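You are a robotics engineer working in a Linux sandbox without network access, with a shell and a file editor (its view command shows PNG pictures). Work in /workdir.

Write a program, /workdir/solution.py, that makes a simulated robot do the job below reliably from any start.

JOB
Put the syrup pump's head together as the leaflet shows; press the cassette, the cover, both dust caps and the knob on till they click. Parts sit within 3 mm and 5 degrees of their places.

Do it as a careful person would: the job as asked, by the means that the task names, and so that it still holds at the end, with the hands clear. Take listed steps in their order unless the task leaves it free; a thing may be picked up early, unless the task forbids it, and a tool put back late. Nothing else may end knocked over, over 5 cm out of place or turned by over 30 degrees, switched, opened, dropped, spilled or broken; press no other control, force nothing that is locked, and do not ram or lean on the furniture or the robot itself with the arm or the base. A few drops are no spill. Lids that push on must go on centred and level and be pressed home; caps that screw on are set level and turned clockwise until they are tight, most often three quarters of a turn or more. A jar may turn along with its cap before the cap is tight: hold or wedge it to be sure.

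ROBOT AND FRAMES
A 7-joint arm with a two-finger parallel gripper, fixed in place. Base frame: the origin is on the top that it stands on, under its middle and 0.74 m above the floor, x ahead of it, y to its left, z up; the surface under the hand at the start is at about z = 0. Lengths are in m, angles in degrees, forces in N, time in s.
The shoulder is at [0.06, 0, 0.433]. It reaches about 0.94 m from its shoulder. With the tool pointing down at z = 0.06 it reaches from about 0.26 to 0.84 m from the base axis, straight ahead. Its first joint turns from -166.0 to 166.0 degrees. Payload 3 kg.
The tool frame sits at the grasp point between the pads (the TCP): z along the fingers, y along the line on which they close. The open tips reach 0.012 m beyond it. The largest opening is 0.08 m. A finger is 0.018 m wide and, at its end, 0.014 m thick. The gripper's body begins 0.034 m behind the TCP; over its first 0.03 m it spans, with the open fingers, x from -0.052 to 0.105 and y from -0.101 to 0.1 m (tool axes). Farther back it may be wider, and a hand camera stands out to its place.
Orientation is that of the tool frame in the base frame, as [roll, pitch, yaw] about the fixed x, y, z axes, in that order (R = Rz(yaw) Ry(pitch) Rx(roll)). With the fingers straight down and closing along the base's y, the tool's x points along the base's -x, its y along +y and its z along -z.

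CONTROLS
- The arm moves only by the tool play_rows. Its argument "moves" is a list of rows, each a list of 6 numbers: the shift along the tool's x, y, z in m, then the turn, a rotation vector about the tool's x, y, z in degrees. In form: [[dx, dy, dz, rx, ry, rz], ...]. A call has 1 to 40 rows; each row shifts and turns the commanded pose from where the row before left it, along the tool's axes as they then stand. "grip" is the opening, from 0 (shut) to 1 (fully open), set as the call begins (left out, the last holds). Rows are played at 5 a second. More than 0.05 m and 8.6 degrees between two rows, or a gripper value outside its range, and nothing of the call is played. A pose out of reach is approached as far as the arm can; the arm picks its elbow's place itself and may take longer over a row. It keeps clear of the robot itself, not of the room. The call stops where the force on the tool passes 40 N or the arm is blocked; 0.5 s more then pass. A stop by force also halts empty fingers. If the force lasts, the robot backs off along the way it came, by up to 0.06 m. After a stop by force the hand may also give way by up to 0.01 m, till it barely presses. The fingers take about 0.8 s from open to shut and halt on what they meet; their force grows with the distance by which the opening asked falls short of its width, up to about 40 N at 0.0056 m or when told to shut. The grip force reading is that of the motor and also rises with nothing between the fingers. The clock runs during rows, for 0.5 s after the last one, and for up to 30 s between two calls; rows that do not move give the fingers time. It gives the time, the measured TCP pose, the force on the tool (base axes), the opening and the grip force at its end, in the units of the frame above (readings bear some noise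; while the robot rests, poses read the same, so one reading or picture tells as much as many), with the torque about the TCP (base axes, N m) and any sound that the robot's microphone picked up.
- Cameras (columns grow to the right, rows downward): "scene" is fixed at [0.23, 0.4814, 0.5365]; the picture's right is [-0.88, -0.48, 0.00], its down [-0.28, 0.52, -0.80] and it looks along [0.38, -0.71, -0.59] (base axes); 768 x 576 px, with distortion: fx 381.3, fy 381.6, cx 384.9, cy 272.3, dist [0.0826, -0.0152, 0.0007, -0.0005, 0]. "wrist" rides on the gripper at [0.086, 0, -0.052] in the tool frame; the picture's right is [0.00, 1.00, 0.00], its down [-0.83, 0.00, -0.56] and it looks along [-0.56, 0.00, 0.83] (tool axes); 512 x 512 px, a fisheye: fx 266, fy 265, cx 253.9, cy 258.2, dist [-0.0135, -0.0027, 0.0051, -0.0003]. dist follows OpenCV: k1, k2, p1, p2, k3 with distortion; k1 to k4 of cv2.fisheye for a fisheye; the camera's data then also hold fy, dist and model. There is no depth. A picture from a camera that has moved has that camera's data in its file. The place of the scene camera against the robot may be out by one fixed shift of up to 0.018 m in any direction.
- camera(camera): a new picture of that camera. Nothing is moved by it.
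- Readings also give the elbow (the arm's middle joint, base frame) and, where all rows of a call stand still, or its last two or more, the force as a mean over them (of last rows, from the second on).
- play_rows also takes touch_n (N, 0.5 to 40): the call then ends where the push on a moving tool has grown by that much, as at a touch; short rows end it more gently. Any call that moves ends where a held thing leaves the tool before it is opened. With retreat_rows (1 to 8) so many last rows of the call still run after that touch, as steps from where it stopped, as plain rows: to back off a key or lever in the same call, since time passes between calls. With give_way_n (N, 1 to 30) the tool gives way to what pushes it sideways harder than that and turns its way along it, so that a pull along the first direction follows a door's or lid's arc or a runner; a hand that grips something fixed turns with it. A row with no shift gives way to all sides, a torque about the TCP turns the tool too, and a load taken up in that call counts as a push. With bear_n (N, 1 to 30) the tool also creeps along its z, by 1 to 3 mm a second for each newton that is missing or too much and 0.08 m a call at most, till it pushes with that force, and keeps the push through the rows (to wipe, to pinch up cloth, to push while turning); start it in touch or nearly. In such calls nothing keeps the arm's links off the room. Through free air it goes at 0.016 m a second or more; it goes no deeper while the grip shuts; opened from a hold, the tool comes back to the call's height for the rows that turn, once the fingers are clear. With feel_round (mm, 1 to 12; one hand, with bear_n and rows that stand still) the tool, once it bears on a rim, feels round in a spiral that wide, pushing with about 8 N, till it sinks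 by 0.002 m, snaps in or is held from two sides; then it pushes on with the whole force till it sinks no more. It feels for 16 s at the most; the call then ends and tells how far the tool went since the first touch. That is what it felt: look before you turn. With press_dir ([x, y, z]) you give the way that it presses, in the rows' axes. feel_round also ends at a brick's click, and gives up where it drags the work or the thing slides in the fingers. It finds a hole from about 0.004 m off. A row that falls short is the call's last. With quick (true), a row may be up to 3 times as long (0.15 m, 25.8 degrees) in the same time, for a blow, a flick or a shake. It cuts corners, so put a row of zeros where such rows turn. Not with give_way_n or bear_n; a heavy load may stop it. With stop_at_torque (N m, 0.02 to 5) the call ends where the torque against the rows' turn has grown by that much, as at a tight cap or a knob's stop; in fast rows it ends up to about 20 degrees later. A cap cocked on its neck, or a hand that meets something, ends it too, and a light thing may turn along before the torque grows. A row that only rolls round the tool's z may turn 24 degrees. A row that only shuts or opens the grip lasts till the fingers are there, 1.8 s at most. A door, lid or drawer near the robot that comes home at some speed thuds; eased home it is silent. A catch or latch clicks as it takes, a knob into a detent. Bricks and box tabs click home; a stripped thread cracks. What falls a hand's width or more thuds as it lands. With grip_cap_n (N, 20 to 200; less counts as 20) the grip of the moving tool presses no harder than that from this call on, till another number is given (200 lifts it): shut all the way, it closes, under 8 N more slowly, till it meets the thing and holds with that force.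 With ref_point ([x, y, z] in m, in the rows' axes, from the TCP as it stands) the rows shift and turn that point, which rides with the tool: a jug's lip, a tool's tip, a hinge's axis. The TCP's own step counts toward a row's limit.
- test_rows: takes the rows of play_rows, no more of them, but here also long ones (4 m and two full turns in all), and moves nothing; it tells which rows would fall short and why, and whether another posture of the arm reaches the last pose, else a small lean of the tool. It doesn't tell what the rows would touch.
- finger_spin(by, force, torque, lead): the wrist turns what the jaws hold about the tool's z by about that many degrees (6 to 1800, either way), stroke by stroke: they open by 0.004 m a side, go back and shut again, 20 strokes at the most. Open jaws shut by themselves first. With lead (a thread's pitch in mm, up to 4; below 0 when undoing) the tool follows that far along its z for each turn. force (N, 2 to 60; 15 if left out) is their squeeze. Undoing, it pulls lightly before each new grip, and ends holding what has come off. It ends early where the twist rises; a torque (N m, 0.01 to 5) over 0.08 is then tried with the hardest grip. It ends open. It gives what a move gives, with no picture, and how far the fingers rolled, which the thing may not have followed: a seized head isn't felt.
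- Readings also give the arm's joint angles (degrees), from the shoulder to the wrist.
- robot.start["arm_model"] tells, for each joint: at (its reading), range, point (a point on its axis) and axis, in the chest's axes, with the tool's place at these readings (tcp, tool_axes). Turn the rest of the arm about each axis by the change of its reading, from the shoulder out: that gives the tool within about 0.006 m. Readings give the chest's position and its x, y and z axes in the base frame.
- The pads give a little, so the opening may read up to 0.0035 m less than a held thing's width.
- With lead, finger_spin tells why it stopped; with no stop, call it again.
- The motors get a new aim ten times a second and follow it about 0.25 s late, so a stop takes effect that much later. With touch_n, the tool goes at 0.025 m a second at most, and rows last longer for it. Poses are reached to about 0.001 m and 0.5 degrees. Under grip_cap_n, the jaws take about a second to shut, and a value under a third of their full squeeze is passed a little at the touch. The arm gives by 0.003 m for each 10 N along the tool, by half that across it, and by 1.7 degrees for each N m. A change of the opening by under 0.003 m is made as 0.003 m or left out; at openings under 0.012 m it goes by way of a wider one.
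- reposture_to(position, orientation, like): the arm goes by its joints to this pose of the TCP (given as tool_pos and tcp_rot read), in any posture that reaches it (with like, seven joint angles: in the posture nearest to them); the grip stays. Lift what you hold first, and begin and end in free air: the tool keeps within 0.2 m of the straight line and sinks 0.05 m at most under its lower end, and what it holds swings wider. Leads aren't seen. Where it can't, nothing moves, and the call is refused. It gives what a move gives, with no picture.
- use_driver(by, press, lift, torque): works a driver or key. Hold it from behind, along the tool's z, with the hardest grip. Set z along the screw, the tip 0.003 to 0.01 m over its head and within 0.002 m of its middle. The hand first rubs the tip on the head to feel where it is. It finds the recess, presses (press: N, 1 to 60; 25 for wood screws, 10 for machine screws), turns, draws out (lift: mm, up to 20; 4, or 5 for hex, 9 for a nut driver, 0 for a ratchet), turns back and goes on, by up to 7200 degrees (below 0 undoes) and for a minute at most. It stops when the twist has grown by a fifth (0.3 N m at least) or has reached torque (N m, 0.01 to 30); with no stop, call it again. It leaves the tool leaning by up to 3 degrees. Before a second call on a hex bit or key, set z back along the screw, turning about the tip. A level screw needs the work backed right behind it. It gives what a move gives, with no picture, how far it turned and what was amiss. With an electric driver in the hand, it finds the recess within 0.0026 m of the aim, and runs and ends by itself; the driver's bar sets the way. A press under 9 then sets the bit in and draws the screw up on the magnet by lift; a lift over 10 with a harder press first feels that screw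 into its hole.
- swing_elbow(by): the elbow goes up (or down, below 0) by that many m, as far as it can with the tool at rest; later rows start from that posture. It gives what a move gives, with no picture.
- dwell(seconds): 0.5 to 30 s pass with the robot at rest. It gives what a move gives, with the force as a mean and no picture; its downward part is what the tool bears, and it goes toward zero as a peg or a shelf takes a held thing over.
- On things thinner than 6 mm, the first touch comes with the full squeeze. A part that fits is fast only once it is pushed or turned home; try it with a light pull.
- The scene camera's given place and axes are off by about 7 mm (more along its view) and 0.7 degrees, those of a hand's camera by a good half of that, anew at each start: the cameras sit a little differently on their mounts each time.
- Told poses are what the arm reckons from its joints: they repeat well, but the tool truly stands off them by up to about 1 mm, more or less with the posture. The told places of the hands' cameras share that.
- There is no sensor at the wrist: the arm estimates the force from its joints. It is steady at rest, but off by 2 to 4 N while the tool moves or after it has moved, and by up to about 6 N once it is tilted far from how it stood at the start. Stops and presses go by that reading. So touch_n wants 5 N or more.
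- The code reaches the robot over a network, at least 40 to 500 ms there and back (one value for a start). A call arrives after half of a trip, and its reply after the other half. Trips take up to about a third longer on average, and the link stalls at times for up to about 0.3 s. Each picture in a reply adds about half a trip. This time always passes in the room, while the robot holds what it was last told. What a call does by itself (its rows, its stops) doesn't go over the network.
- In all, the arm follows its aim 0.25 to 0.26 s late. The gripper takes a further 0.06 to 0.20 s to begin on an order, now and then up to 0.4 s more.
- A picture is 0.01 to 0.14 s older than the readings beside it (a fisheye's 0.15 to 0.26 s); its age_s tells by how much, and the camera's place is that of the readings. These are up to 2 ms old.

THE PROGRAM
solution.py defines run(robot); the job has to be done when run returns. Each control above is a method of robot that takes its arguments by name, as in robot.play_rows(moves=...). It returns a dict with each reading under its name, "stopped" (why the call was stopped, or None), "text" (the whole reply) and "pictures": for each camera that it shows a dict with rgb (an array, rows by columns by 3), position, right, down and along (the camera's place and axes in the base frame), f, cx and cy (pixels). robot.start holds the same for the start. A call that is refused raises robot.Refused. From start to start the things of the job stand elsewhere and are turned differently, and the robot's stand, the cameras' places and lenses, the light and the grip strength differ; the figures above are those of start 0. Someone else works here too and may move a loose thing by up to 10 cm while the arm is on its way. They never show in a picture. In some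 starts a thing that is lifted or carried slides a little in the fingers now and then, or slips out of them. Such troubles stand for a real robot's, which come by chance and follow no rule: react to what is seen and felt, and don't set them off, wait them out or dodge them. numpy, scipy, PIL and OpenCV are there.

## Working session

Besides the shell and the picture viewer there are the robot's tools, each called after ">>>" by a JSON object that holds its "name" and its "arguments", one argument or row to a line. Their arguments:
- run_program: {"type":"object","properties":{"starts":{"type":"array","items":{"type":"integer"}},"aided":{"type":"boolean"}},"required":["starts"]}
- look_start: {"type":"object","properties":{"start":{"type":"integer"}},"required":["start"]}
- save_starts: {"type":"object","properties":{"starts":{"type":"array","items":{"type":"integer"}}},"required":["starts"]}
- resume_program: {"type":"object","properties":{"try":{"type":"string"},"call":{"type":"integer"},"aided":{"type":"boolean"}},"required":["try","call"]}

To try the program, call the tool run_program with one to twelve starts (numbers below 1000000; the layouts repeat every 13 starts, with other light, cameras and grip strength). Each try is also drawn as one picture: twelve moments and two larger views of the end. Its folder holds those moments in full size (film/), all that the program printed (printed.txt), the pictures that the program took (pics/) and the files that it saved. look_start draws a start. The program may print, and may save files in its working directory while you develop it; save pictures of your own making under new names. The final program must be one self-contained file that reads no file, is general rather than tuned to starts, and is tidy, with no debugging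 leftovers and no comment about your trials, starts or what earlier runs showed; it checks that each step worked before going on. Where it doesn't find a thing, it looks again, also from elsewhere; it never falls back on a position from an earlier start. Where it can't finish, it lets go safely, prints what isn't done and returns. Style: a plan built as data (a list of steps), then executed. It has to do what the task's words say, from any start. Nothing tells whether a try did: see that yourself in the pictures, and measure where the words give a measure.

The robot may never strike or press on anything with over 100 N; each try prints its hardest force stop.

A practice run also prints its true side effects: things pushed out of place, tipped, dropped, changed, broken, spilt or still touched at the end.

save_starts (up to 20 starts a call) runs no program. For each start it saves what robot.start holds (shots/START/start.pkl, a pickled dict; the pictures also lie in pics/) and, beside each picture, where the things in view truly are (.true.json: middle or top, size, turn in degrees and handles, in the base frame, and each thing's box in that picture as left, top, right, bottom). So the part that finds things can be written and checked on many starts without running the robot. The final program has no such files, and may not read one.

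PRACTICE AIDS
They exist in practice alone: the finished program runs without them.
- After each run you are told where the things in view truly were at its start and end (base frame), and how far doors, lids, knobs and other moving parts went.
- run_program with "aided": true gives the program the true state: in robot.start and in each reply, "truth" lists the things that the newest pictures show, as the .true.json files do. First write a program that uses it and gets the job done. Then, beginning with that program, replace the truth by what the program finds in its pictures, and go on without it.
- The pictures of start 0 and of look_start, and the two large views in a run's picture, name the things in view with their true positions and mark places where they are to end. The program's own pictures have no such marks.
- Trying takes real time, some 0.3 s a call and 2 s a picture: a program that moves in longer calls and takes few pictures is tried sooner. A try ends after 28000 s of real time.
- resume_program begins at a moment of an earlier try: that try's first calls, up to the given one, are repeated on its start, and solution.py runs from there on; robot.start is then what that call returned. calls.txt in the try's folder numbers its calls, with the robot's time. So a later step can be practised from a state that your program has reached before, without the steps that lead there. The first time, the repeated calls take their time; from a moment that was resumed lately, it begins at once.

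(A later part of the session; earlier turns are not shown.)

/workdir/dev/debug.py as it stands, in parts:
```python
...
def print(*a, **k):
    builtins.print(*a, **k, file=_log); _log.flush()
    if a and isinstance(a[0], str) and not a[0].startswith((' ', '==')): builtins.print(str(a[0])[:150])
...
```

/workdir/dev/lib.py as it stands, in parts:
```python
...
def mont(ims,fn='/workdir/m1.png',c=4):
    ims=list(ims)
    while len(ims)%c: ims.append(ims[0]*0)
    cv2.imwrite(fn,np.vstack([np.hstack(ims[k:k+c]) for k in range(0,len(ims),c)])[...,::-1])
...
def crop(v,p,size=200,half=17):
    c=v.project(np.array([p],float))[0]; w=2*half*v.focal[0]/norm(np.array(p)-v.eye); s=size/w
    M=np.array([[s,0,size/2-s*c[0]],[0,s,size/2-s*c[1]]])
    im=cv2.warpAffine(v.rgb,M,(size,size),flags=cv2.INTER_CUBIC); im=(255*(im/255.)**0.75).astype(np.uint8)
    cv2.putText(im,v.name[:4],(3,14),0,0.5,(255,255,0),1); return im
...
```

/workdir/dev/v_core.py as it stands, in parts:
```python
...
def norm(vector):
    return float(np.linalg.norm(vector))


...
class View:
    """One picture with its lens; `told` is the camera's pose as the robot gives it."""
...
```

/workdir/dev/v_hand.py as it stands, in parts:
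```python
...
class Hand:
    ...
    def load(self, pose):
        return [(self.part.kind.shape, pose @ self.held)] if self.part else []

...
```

```bash
cd /workdir; sed -n 40,480p solution.py
```

```text
def flat(x=0.0, y=0.0, z=0.0, yaw=0.0):
    return frame((x, y, z), (0, 0, yaw))


def inv(pose):
    return np.linalg.inv(pose)


def apply(pose, points):
    """The points as placed by a pose, or by each one of a stack of poses."""
    shift = pose[:3, 3] if pose.ndim == 2 else pose[:, None, :3, 3]
    return np.asarray(points, float) @ np.swapaxes(pose[..., :3, :3], -1, -2) + shift


def shifted(pose, shift):
    return frame(shift) @ pose


def raised(pose, height):
    return shifted(pose, height * UP)


def turned(pose, turn):
    """The pose turned about its own origin, by a rotation vector in the base's axes."""
    return frame(pose[:3, 3], turn) @ frame(-pose[:3, 3]) @ pose


def turn_of(pose):
    return Rotation.from_matrix(pose[:3, :3]).as_rotvec(degrees=True)


def yaw_of(pose):
    return np.degrees(np.arctan2(pose[1, 0] - pose[0, 1], pose[0, 0] + pose[1, 1]))


def tilt_of(pose):
    return np.degrees(np.arccos(np.clip(pose[2, 2], -1, 1)))


def toward(angle):
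    return np.array([np.cos(np.radians(angle)), np.sin(np.radians(angle)), 0.0])


def wrap(angle, period=360.0):
    return (angle + period / 2) % period - period / 2


def norm(vector):
    return float(np.linalg.norm(vector))


def apart(a, b):
    """The level distance between two poses."""
    return norm(a[:2, 3] - b[:2, 3])


def mix(a, b, share):
    return a + share * (b - a)


def square_of_shifts(half, step):
    line = np.arange(-round(half / step), round(half / step) + 1) * step
    x, y = np.meshgrid(line, line)
    return np.c_[x.ravel(), y.ravel(), np.zeros(x.size)]


def disc_of_shifts(radius, step):
    shifts = square_of_shifts(radius, step)
    return shifts[np.linalg.norm(shifts, axis=1) <= radius + step / 2]


# ---------------------------------------------------------------- pictures

PLAIN, GREEN, RED, YELLOW, BLUE = range(5)


class View:
    """One picture with its lens; `told` is the camera's pose as the robot gives it."""

    def __init__(self, picture):
        self.rgb = np.asarray(picture["rgb"])
        self.image = cv2.GaussianBlur(self.rgb.astype(np.float32), (0, 0), 0.6)
        self.focal = np.array([picture["f"], picture.get("fy", picture["f"])])
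        self.centre = np.array([picture["cx"], picture["cy"]])
        self.dist = np.array(picture.get("dist", np.zeros(5)), float)
        self.fisheye = picture.get("model") == "fisheye"
        u, _, vt = np.linalg.svd(np.column_stack([picture[k] for k in ("right", "down", "along")]))
        self.told = frame(1000 * np.array(picture["position"]))
        self.told[:3, :3] = u @ vt
        self.pose, self.tool, self.occluders, self.contrasts = self.told, None, [], {}

    @property
    def eye(self):
        return self.pose[:3, 3]

    @cached_property
    def colours(self):
        r, g, b = np.moveaxis(np.log(self.image + 8), 2, 0)
        red, blue = r - g, b - g
        tests = [red > 0.45, (blue < -0.45) & (red > -0.08), (blue > 0.1) & (blue - red > 0.28), red + blue < -0.26]
        return np.select(tests, [RED, YELLOW, BLUE, GREEN], PLAIN)

    def blur_for(self, grain, point):
        """The blur in pixels that suits a search in steps of `grain` near the point."""
        return max(0.8, round(1.5 * grain * self.focal[0] / norm(point - self.eye)) / 2.5)

    def contrast(self, blur):
        """The colour gradients' tensor (xx, xy, yy) per pixel, relative to the local brightness."""
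        if blur not in self.contrasts:
            soft = cv2.GaussianBlur(self.image, (0, 0), blur)
            level = 8 * (cv2.blur(soft.mean(2), (7, 7)) + 40)[..., None] * 1.3 / np.hypot(blur, 1)
            gx, gy = cv2.Sobel(soft, cv2.CV_32F, 1, 0) / level, cv2.Sobel(soft, cv2.CV_32F, 0, 1) / level
            self.contrasts[blur] = np.dstack([(gx * gx).sum(2), (gx * gy).sum(2), (gy * gy).sum(2)])
        return self.contrasts[blur]

    def lens(self, points):
        """Pixels of points that are given in the camera's own axes."""
        xy, z, k = points[..., :2], points[..., 2:], self.dist
        r = np.maximum(np.linalg.norm(xy, axis=-1, keepdims=True), 1e-9)
        if self.fisheye:
            t = np.arctan2(r, z)
            s = t * t
            bent = t * (1 + s * (k[0] + s * (k[1] + s * (k[2] + s * k[3]))))
        else:
            t = np.minimum(r / np.maximum(z, 1e-6), 2.0)
            s = t * t
            bent = t * (1 + s * (k[0] + s * (k[1] + s * k[4])))
        return self.centre + self.focal * xy * bent / r

    def project(self, points):
        return self.lens(apply(inv(self.pose), points))

    def inside(self, pixels):
        height, width = self.rgb.shape[:2]
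        u, v = pixels[..., 0], pixels[..., 1]
        ok = (u > 4) & (u < width - 5) & (v > 4) & (v < height - 5)
        if self.fisheye:
            ok &= np.linalg.norm((pixels - self.centre) / self.focal, axis=-1) < 1.03
        return ok

    def sees(self, points, others=()):
        """Which points are in the picture, and behind neither the hand nor one of the (shape, pose) given."""
        seen = self.inside(self.project(points))
        for shape, pose in (*self.occluders, *others):
            back = inv(pose)
            seen &= ~shape.hides(apply(back, points), apply(back, self.eye), 0.8)
        return seen

    @staticmethod
    def sample(pixels, image):
        pixels = pixels.astype(np.float32)
        return cv2.remap(image, pixels[..., 0], pixels[..., 1], cv2.INTER_LINEAR, borderMode=cv2.BORDER_REPLICATE)

    def colour_at(self, points):
        """The colour class that the picture shows at each point; -1 outside it."""
        pixels = self.project(points)
        inside = self.inside(pixels)
        u, v = np.moveaxis(np.rint(pixels * inside[..., None]).astype(int), -1, 0)
        return np.where(inside, self.colours[v, u], -1)


# ---------------------------------------------------------------- outline models

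class Shape:
    """The edges and colours that a thing shows in a picture, and the solids that it is made of.

    `spacing` is that of its edge points, and `shows` the share of them that a good picture bears out.
    """

    def __init__(self, spacing=1.0, shows=1.0):
        self.spacing, self.shows = spacing, shows
        self.points, self.tangents, self.strokes = np.zeros((0, 3)), np.zeros((0, 3)), np.zeros(0)
        self.spots, self.tints = np.zeros((0, 3)), np.zeros(0, int)
        self.flanks, self.cylinders, self.boxes = [], [], []

    def edge(self, points, tangents, stroke=0.0):
        """A step in colour, or the middle of a dark stroke that wide."""
        self.points = np.vstack([self.points, points])
        self.tangents = np.vstack([self.tangents, np.broadcast_to(tangents, points.shape)])
        self.strokes = np.r_[self.strokes, np.full(len(points), stroke)]
        return self

    def ring(self, x, y, z, radius, start=0, end=360, count=None):
        count = count or max(8, int(np.radians(end - start) * radius / self.spacing))
        a = np.radians(start + (end - start) * (np.arange(count) + 0.5) / count)
        c, s = np.cos(a), np.sin(a)
        return self.edge(np.c_[x + radius * c, y + radius * s, np.full(count, z)], np.c_[-s, c, 0 * c])

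    def oval(self, x, y, half_x, half_y, stroke):
        a = np.linspace(0, 2 * np.pi, int(2.5 * (half_x + half_y) / self.spacing), endpoint=False)
        c, s = np.cos(a), np.sin(a)
        return self.edge(np.c_[x + half_x * c, y + half_y * s, 0 * c], np.c_[-s * half_x / half_y, c, 0 * c], stroke)

    def line(self, a, b, stroke=0.0):
        a, b = np.array(a, float), np.array(b, float)
        count = max(3, int(norm(b - a) / self.spacing))
        along = 0.08 + 0.84 * (np.arange(count)[:, None] + 0.5) / count
        return self.edge(a + along * (b - a), (b - a) / norm(b - a), stroke)

    def rectangle(self, x0, x1, y0, y1, z):
        corners = [(x0, y0, z), (x1, y0, z), (x1, y1, z), (x0, y1, z)]
        for i in range(4):
            self.line(corners[i - 1], corners[i])
        return self

    def flank(self, x, y, radius, z0, z1):
        """The two side outlines of an upright cylinder."""
        self.flanks.append((x, y, radius, z0, z1))
        return self

    def tint(self, colour, x, y, z, radius, count=4):
        """Spots on a circle that have this colour."""
        spots = [np.array([x, y, z]) + radius * toward(360 * k / count) for k in range(count)]
        self.spots, self.tints = np.vstack([self.spots, spots]), np.r_[self.tints, [colour] * count]
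        return self

    def cylinder(self, x, y, radius, z0, z1):
        self.cylinders.append((x, y, radius, z0, z1))
        return self

    def box(self, x0, x1, y0, y1, z0, z1):
        self.boxes.append((np.array([x0, y0, z0], float), np.array([x1, y1, z1], float)))
        return self

    def carrying(self, riders):
        """This shape together with round things, each given as (shape, place), that sit on it."""
        whole = copy.deepcopy(self)
        for shape, (dx, dy, dz) in riders:
            whole.edge(shape.points + (dx, dy, dz), shape.tangents)
            whole.flanks += [(x + dx, y + dy, r, z0 + dz, z1 + dz) for x, y, r, z0, z1 in shape.flanks]
            whole.cylinders += [(x + dx, y + dy, r, z0 + dz, z1 + dz) for x, y, r, z0, z1 in shape.cylinders]
        return whole

    @cached_property
    def hull(self):
        """Points on the solids' end faces, close enough for no finger to pass between them."""
        points = []
        for x, y, radius, *ends in self.cylinders:
            for r in np.arange(radius, 0, -9):
                angles = np.linspace(0, 360, 6 + int(r), endpoint=False)
                points += [np.array([x, y, z]) + r * toward(a) for a in angles for z in ends]
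        for near, far in self.boxes:
            xs, ys = (np.linspace(a, b, 2 + int((b - a) / 10)) for a, b in zip(near[:2], far[:2]))
            points += [(x, y, z) for x in xs for y in ys for z in (near[2], far[2])]
        return np.array(points)

    def hides(self, points, eye, margin=0.0):
        """Which of the points lie behind a solid, seen from the eye (all in the shape's frame)."""
        ray = eye - points
        ray = np.where(np.abs(ray) < 1e-9, 1e-9, ray)
        hidden = np.zeros(len(points), bool)
        for x, y, radius, z0, z1 in self.cylinders:
            t0, t1 = (z0 - margin - points[:, 2]) / ray[:, 2], (z1 + margin - points[:, 2]) / ray[:, 2]
            low, high = np.maximum(np.minimum(t0, t1), 0), np.minimum(np.maximum(t0, t1), 1)
            off = points[:, :2] - (x, y)
            t = np.clip(-(off * ray[:, :2]).sum(1) / (ray[:, :2] ** 2).sum(1), low, high)
            hidden |= (low < high) & (np.linalg.norm(off + t[:, None] * ray[:, :2], axis=1) < radius + margin)
        for near, far in self.boxes:
            t0, t1 = (near - margin - points) / ray, (far + margin - points) / ray
            hidden |= np.maximum(np.minimum(t0, t1).max(1), 0) < np.minimum(np.maximum(t0, t1).min(1), 1)
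        return hidden

    def lowest(self, pose):
        return apply(pose, self.hull)[:, 2].min()

    def strikes(self, pose, points, margin):
        """Whether the shape, let down from above to this pose, would come that near to one of the points."""
        back = inv(pose)
        return bool(self.hides(apply(back, points), apply(back, pose[:3, 3] - 1e6 * UP), margin).any())

    def outline(self, eye):
        """Points, tangents and stroke widths of the edges that face the eye."""
        points, tangents, strokes = [self.points], [self.tangents], [self.strokes]
        for x, y, radius, z0, z1 in self.flanks:
            heights = np.linspace(z0, z1, max(3, round((z1 - z0) / self.spacing)))[:, None] * UP
            away = eye[:2] - (x, y)
            spread = np.arccos(min(1.0, radius / max(norm(away), 1e-6)))
            for angle in np.degrees(np.arctan2(away[1], away[0]) + np.array([-spread, spread])):
                points.append(heights + (x, y, 0) + radius * toward(angle))
                tangents.append(np.tile(UP, (len(heights), 1)))
                strokes.append(np.zeros(len(heights)))
        points = np.vstack(points)
        seen = ~self.hides(points, eye, -0.25)
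        return points[seen], np.vstack(tangents)[seen], np.concatenate(strokes)[seen]


# ---------------------------------------------------------------- laying models over pictures

def projected(view, pose, points, tangents):
    """The pixels of edge points, their normals, and how many pixels long a millimetre of edge is there."""
    pixels = view.project(apply(pose, points))
    along = 5 * (view.project(apply(pose, points + 0.2 * tangents)) - pixels)
    length = np.maximum(np.linalg.norm(along, axis=-1), 1e-9)
    return pixels, along[..., ::-1] * (1, -1) / length[..., None], length


def visible_edges(view, shape, pose, others=()):
    """The shape's edges in this view: points in its own frame, their pixels, pixel normals and stroke widths."""
    points, tangents, strokes = shape.outline(apply(inv(pose), view.eye))
    pixels, normals, length = projected(view, pose, points, tangents)
    world = apply(pose, points)
    scale = view.focal[0] / np.linalg.norm(world - view.eye, axis=1)
    seen = view.sees(world, others) & (length > 0.15 * scale)
    return points[seen], pixels[seen], normals[seen], (strokes * scale)[seen]


def match(view, shape, pose, others, reach):
    """Pairs the shape's visible edge points with the picture's nearest edges.

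    Gives the points, the pixels found, the normals, how clear each edge is, and which lie in a white glare.
    """
    points, pixels, normals, strokes = visible_edges(view, shape, pose, others)
    if not len(points):
        return points, pixels, normals, np.zeros(0), np.zeros(0, bool)
    steps, stride = np.arange(-reach - 2, reach + 2.01, 0.5), normals * np.maximum(strokes / 2.2, 1)[:, None]
    across = pixels[:, None] + steps[None, :, None] * stride[:, None]
    side = (normals[:, ::-1] * (1, -1))[:, None]
    profile = sum(view.sample(across + k * side, view.image) for k in (-1, 0, 1)) / 3
    level = profile.mean((1, 2))[:, None] + 40
    slope = np.linalg.norm(profile[:, 4:-2] - profile[:, 2:-4], axis=2) / level
    dip = (profile[:, 6:] + profile[:, :-6] - 2 * profile[:, 3:-3]).mean(2) / level
    strength, steps = np.where(strokes[:, None] > 0, dip, slope), steps[4:-4]
    before, peak, after = strength[:, :-2], strength[:, 1:-1], strength[:, 2:]
    merit = np.where((peak >= before) & (peak > after), peak, 0) * np.exp(-(steps / reach) ** 2)
    best = np.arange(len(points)), merit.argmax(1)
    before, peak, after = before[best], peak[best], after[best]
    offsets = steps[best[1]] + 0.25 * (before - after) / np.minimum(before - 2 * peak + after, -1e-9)
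    clear = np.clip((peak - 0.015) / 0.06, 0, 1) * (merit[best] > 0)
    glare = (profile.mean((1, 2)) > 243) & (clear < 0.5)
    return points, pixels + np.where(clear > 0, offsets, 0)[:, None] * stride, normals, clear, glare


def misfit(view, camera, pose, pairs):
    points, found, normals = pairs[:3]
    return ((view.lens(apply(inv(camera) @ pose, points)) - found) * normals).sum(1)


def solve(residuals, clear, start, spread, scale):
    """Robust Gauss-Newton on pixel residuals; `spread` is each unknown's prior doubt, 0 to keep it fixed."""
    x, free = start.copy(), np.flatnonzero(spread)
    for _ in range(3):
        r = residuals(x)
        slopes = np.column_stack([(residuals(x + 0.01 * np.eye(len(x))[i]) - r) / 0.01 for i in free])
        weight = clear / (1 + (r / scale) ** 2) ** 2
        prior = 1 / spread[free] ** 2
        x[free] -= np.linalg.solve(slopes.T @ (weight[:, None] * slopes) + np.diag(prior),
                                   slopes.T @ (weight * r) + prior * x[free])
    return x


def agreement(view, shape, pose, others=()):
    """The share of the shape's visible edges that the picture shows just there; those in a glare hardly count."""
    pairs = match(view, shape, pose, others, 2)
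    if len(pairs[0]) < 12:
        return 0.0
    shown = np.minimum(2 * pairs[3], 1) * (np.abs(misfit(view, view.pose, pose, pairs)) < 0.9)
    return float(np.average(shown, weights=np.where(pairs[4], 0.35, 1))) / shape.shows


def likeness(view, shape, pose, others):
    """The agreement, marked down where much of the shape is hidden."""
    shown = len(visible_edges(view, shape, pose, others)[0]) / max(1, len(shape.outline(apply(inv(pose), view.eye))[0]))
    return agreement(view, shape, pose, others) * min(1.0, shown / 0.7)


def fit(views, shape, guess, spread, others=(), pivot=None):
    """Refines a pose on the pictures' edges. `spread` is the doubt in shift and turn, about itself or a pivot."""
    x, spread = np.zeros(6), np.array(spread, float)
    pivot = frame(guess[:3, 3]) if pivot is None else pivot

    def pose_at(x):
        return pivot @ frame(x[:3], x[3:]) @ inv(pivot) @ guess

    def residuals(x):
        return np.concatenate([misfit(v, v.pose, pose_at(x), p) for v, p in zip(views, pairs)])

    for reach in (4, 3, 2, 2):
        pairs = [match(view, shape, pose_at(x), others, reach) for view in views]
        clear = np.concatenate([p[3] for p in pairs])
        if len(clear) < 12:
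            return guess
        x = solve(residuals, clear, x, spread, 0.45 * reach)
    return pose_at(x)


def edge_score(view, pixels, normals, blur):
    """For each row of pixels, how well the blurred picture shows edges there that have these normals."""
    (nx, ny), (xx, xy, yy) = np.moveaxis(normals, -1, 0), np.moveaxis(view.sample(pixels, view.contrast(blur)), 2, 0)
    across = np.sqrt(np.maximum(xx * nx * nx + 2 * xy * nx * ny + yy * ny * ny, 0))
    along = np.sqrt(np.maximum(xx * ny * ny - 2 * xy * nx * ny + yy * nx * nx, 0))
    return (np.maximum(across - along, 0) / (across + 0.025)).mean(1)


def thinned(count):
    return np.linspace(0, count - 1, min(count, 70)).astype(int)


def search(view, shape, guess, shifts, grain, yaws=(0,), others=(), tinted=False):
    """Tries the guess at every shift and yaw; gives the score and the pose that lie best on the picture's edges."""
    best = (0.0, guess)
    for yaw in yaws:
        pose, tried = turned(guess, yaw * UP), shifts
        if tinted:
            colours = view.colour_at(apply(pose, shape.spots)[None] + shifts[:, None])
            right, glare = colours == shape.tints, colours == PLAIN
            tried = shifts[((right | glare).mean(1) > 0.7) & (right.mean(1) >= 0.25)]
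            if not len(tried):
                continue
        points, _, normals, _ = visible_edges(view, shape, pose, others)
        if len(points) < 20:
            continue
        pick = thinned(len(points))
        pixels = view.project(apply(pose, points[pick])[None] + tried[:, None])
        score = edge_score(view, pixels, normals[pick], view.blur_for(grain, guess[:3, 3]))
        if score.max() > best[0]:
            best = (float(score.max()), shifted(pose, tried[score.argmax()]))
    return best


def breed(views, shape, patch, most_tilt):
    """Finds a coloured shape at any tilt, by varying the best of many random poses that put its colour on the patch."""
    dice, pick = np.random.default_rng(0), thinned(len(shape.points))
    anchor = shape.spots[shape.tints == shape.tints[0]].mean(0)
    turns = Rotation.random(60000, dice)
    turns = turns[turns.apply(UP)[:, 2] > np.cos(np.radians(most_tilt))][:12000]
    places = dice.choice(patch, len(turns))
    for grain in (4, 4, 3, 3, 2, 2, 1.5, 1.5, 1):
        poses, score = np.dstack([turns.as_matrix(), places - turns.apply(anchor)]), 0
        for view in views:
            pixels, normals, _ = projected(view, poses, shape.points[pick], shape.tangents[pick])
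            score += edge_score(view, pixels, normals, view.blur_for(grain, patch[0]))
            score += (view.colour_at(apply(poses, shape.spots)) == shape.tints).mean(1) / 2
        best = np.argsort(-score)[:200].repeat(15)
        turns = Rotation.from_rotvec(dice.normal(0, grain / 35, (len(best), 3))) * turns[best]
        places = places[best] + dice.normal(0, grain / 2, (len(best), 3))
    return score.max() / len(views), np.vstack([poses[best[0]], (0, 0, 0, 1)])


def home_in(view, shape, guess, radius, yaw, rise, others=()):
    """The pose within that radius, yaw and rise of the guess that suits the picture best."""
```

```bash
cd /workdir/dev; cat > t2.py <<'E'
from lib import *
import json
d='/workdir/runs/050_start21293'; star,rot=(723,-125),(475,-136)
fs=sorted(glob.glob(d+'/pics/*_wrist.json')); J=[json.load(open(f)) for f in fs]
def tcp(j):
    R=np.array([j['right'],j['down'],j['along']]).T
    T=np.array([[0,1,0],[-.83,0,-.56],[-.56,0,.83]]).T
    return 1000*np.array(j['position'])-R@T.T@np.array([86,0,-52.])
ims=[]
for i,(f,j) in enumerate(zip(fs,J)):
    n=int(f.split('/')[-1][:3])
    if 130<n<330:
        print(n,tcp(j).round())
        if norm(tcp(j)[:2]-rot)<110:
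            pic=dict(j); pic['rgb']=cv2.imread(f[:-4]+'png')[...,::-1].copy()
            v=View(pic); v.name='%03d '%n; ims.append(crop(v,(*rot,92),size=200,half=42))
mont(ims,c=7)
E
python3 t2.py
```

```text
133 [ 490. -151.  133.]
140 [ 489. -151.  129.]
143 [ 441. -100.  144.]
145 [656. -33.  62.]
149 [723. -15.  50.]
160 [639. -19. 140.]
163 [601. -33.  62.]
167 [668. -15.  50.]
174 [ 438. -195.  134.]
177 [ 488. -122.  133.]
185 [ 489. -122.  129.]
188 [ 453. -182.  144.]
191 [ 731. -123.   62.]
197 [682. -72.  49.]
203 [ 524. -185.  134.]
206 [ 461. -121.  132.]
217 [ 461. -121.  129.]
221 [ 508. -172.  144.]
226 [ 652. -125.   91.]
230 [ 723. -125.   54.]
237 [ 404. -134.  139.]
239 [ 475. -136.  132.]
249 [ 475. -136.  145.]
251 [ 476. -206.  162.]
254 [ 317. -133.  114.]
259 [252. -82.  69.]
268 [ 489. -120.  162.]
270 [475. -86. 165.]
278 [475. -85. 146.]
280 [ 545. -112.  175.]
294 [ 475. -135.  152.]
297 [ 474. -181.  175.]
301 [258.  13.  65.]
308 [199.  13.  57.]
317 [407. -92. 169.]
320 [ 476. -136.  151.]
328 [ 475. -136.  166.]
```

View /workdir/m1.png

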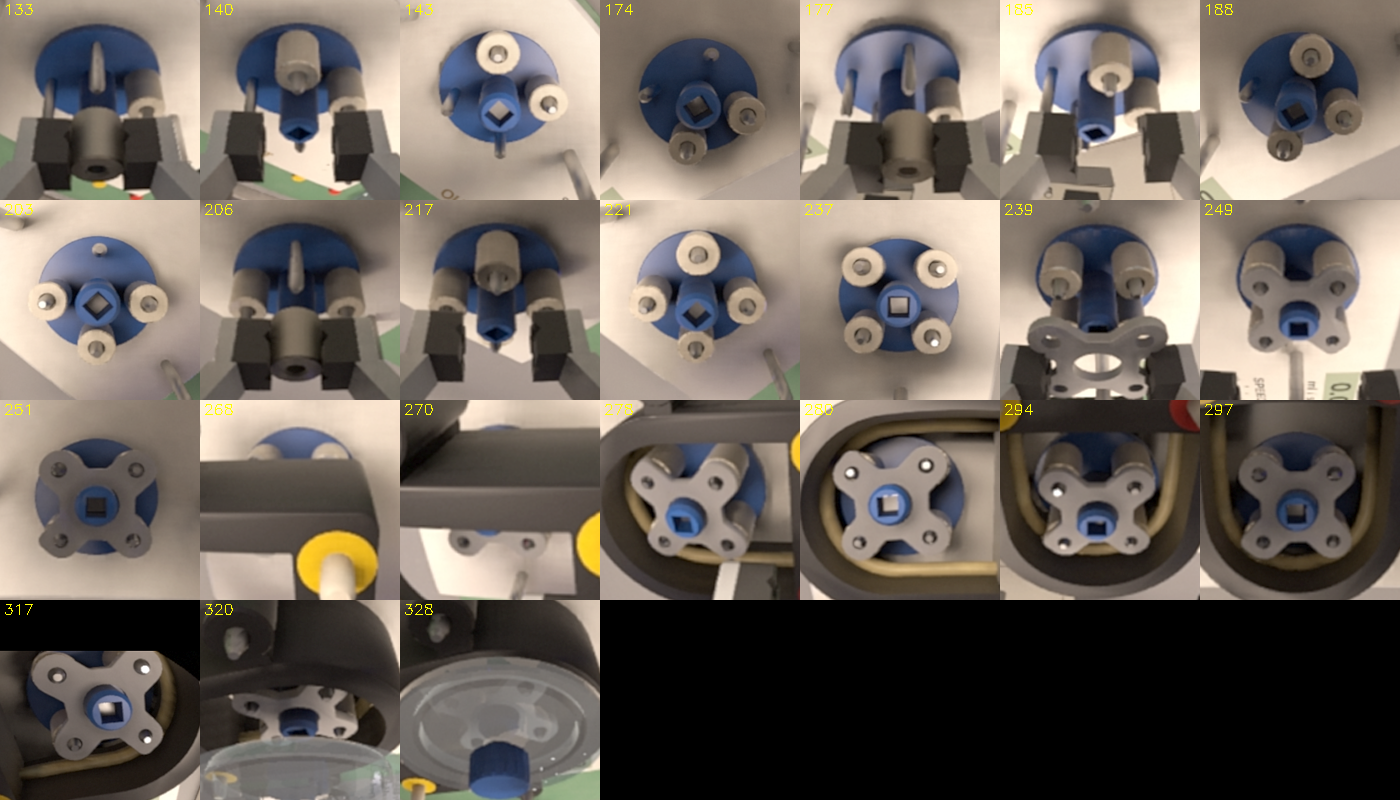

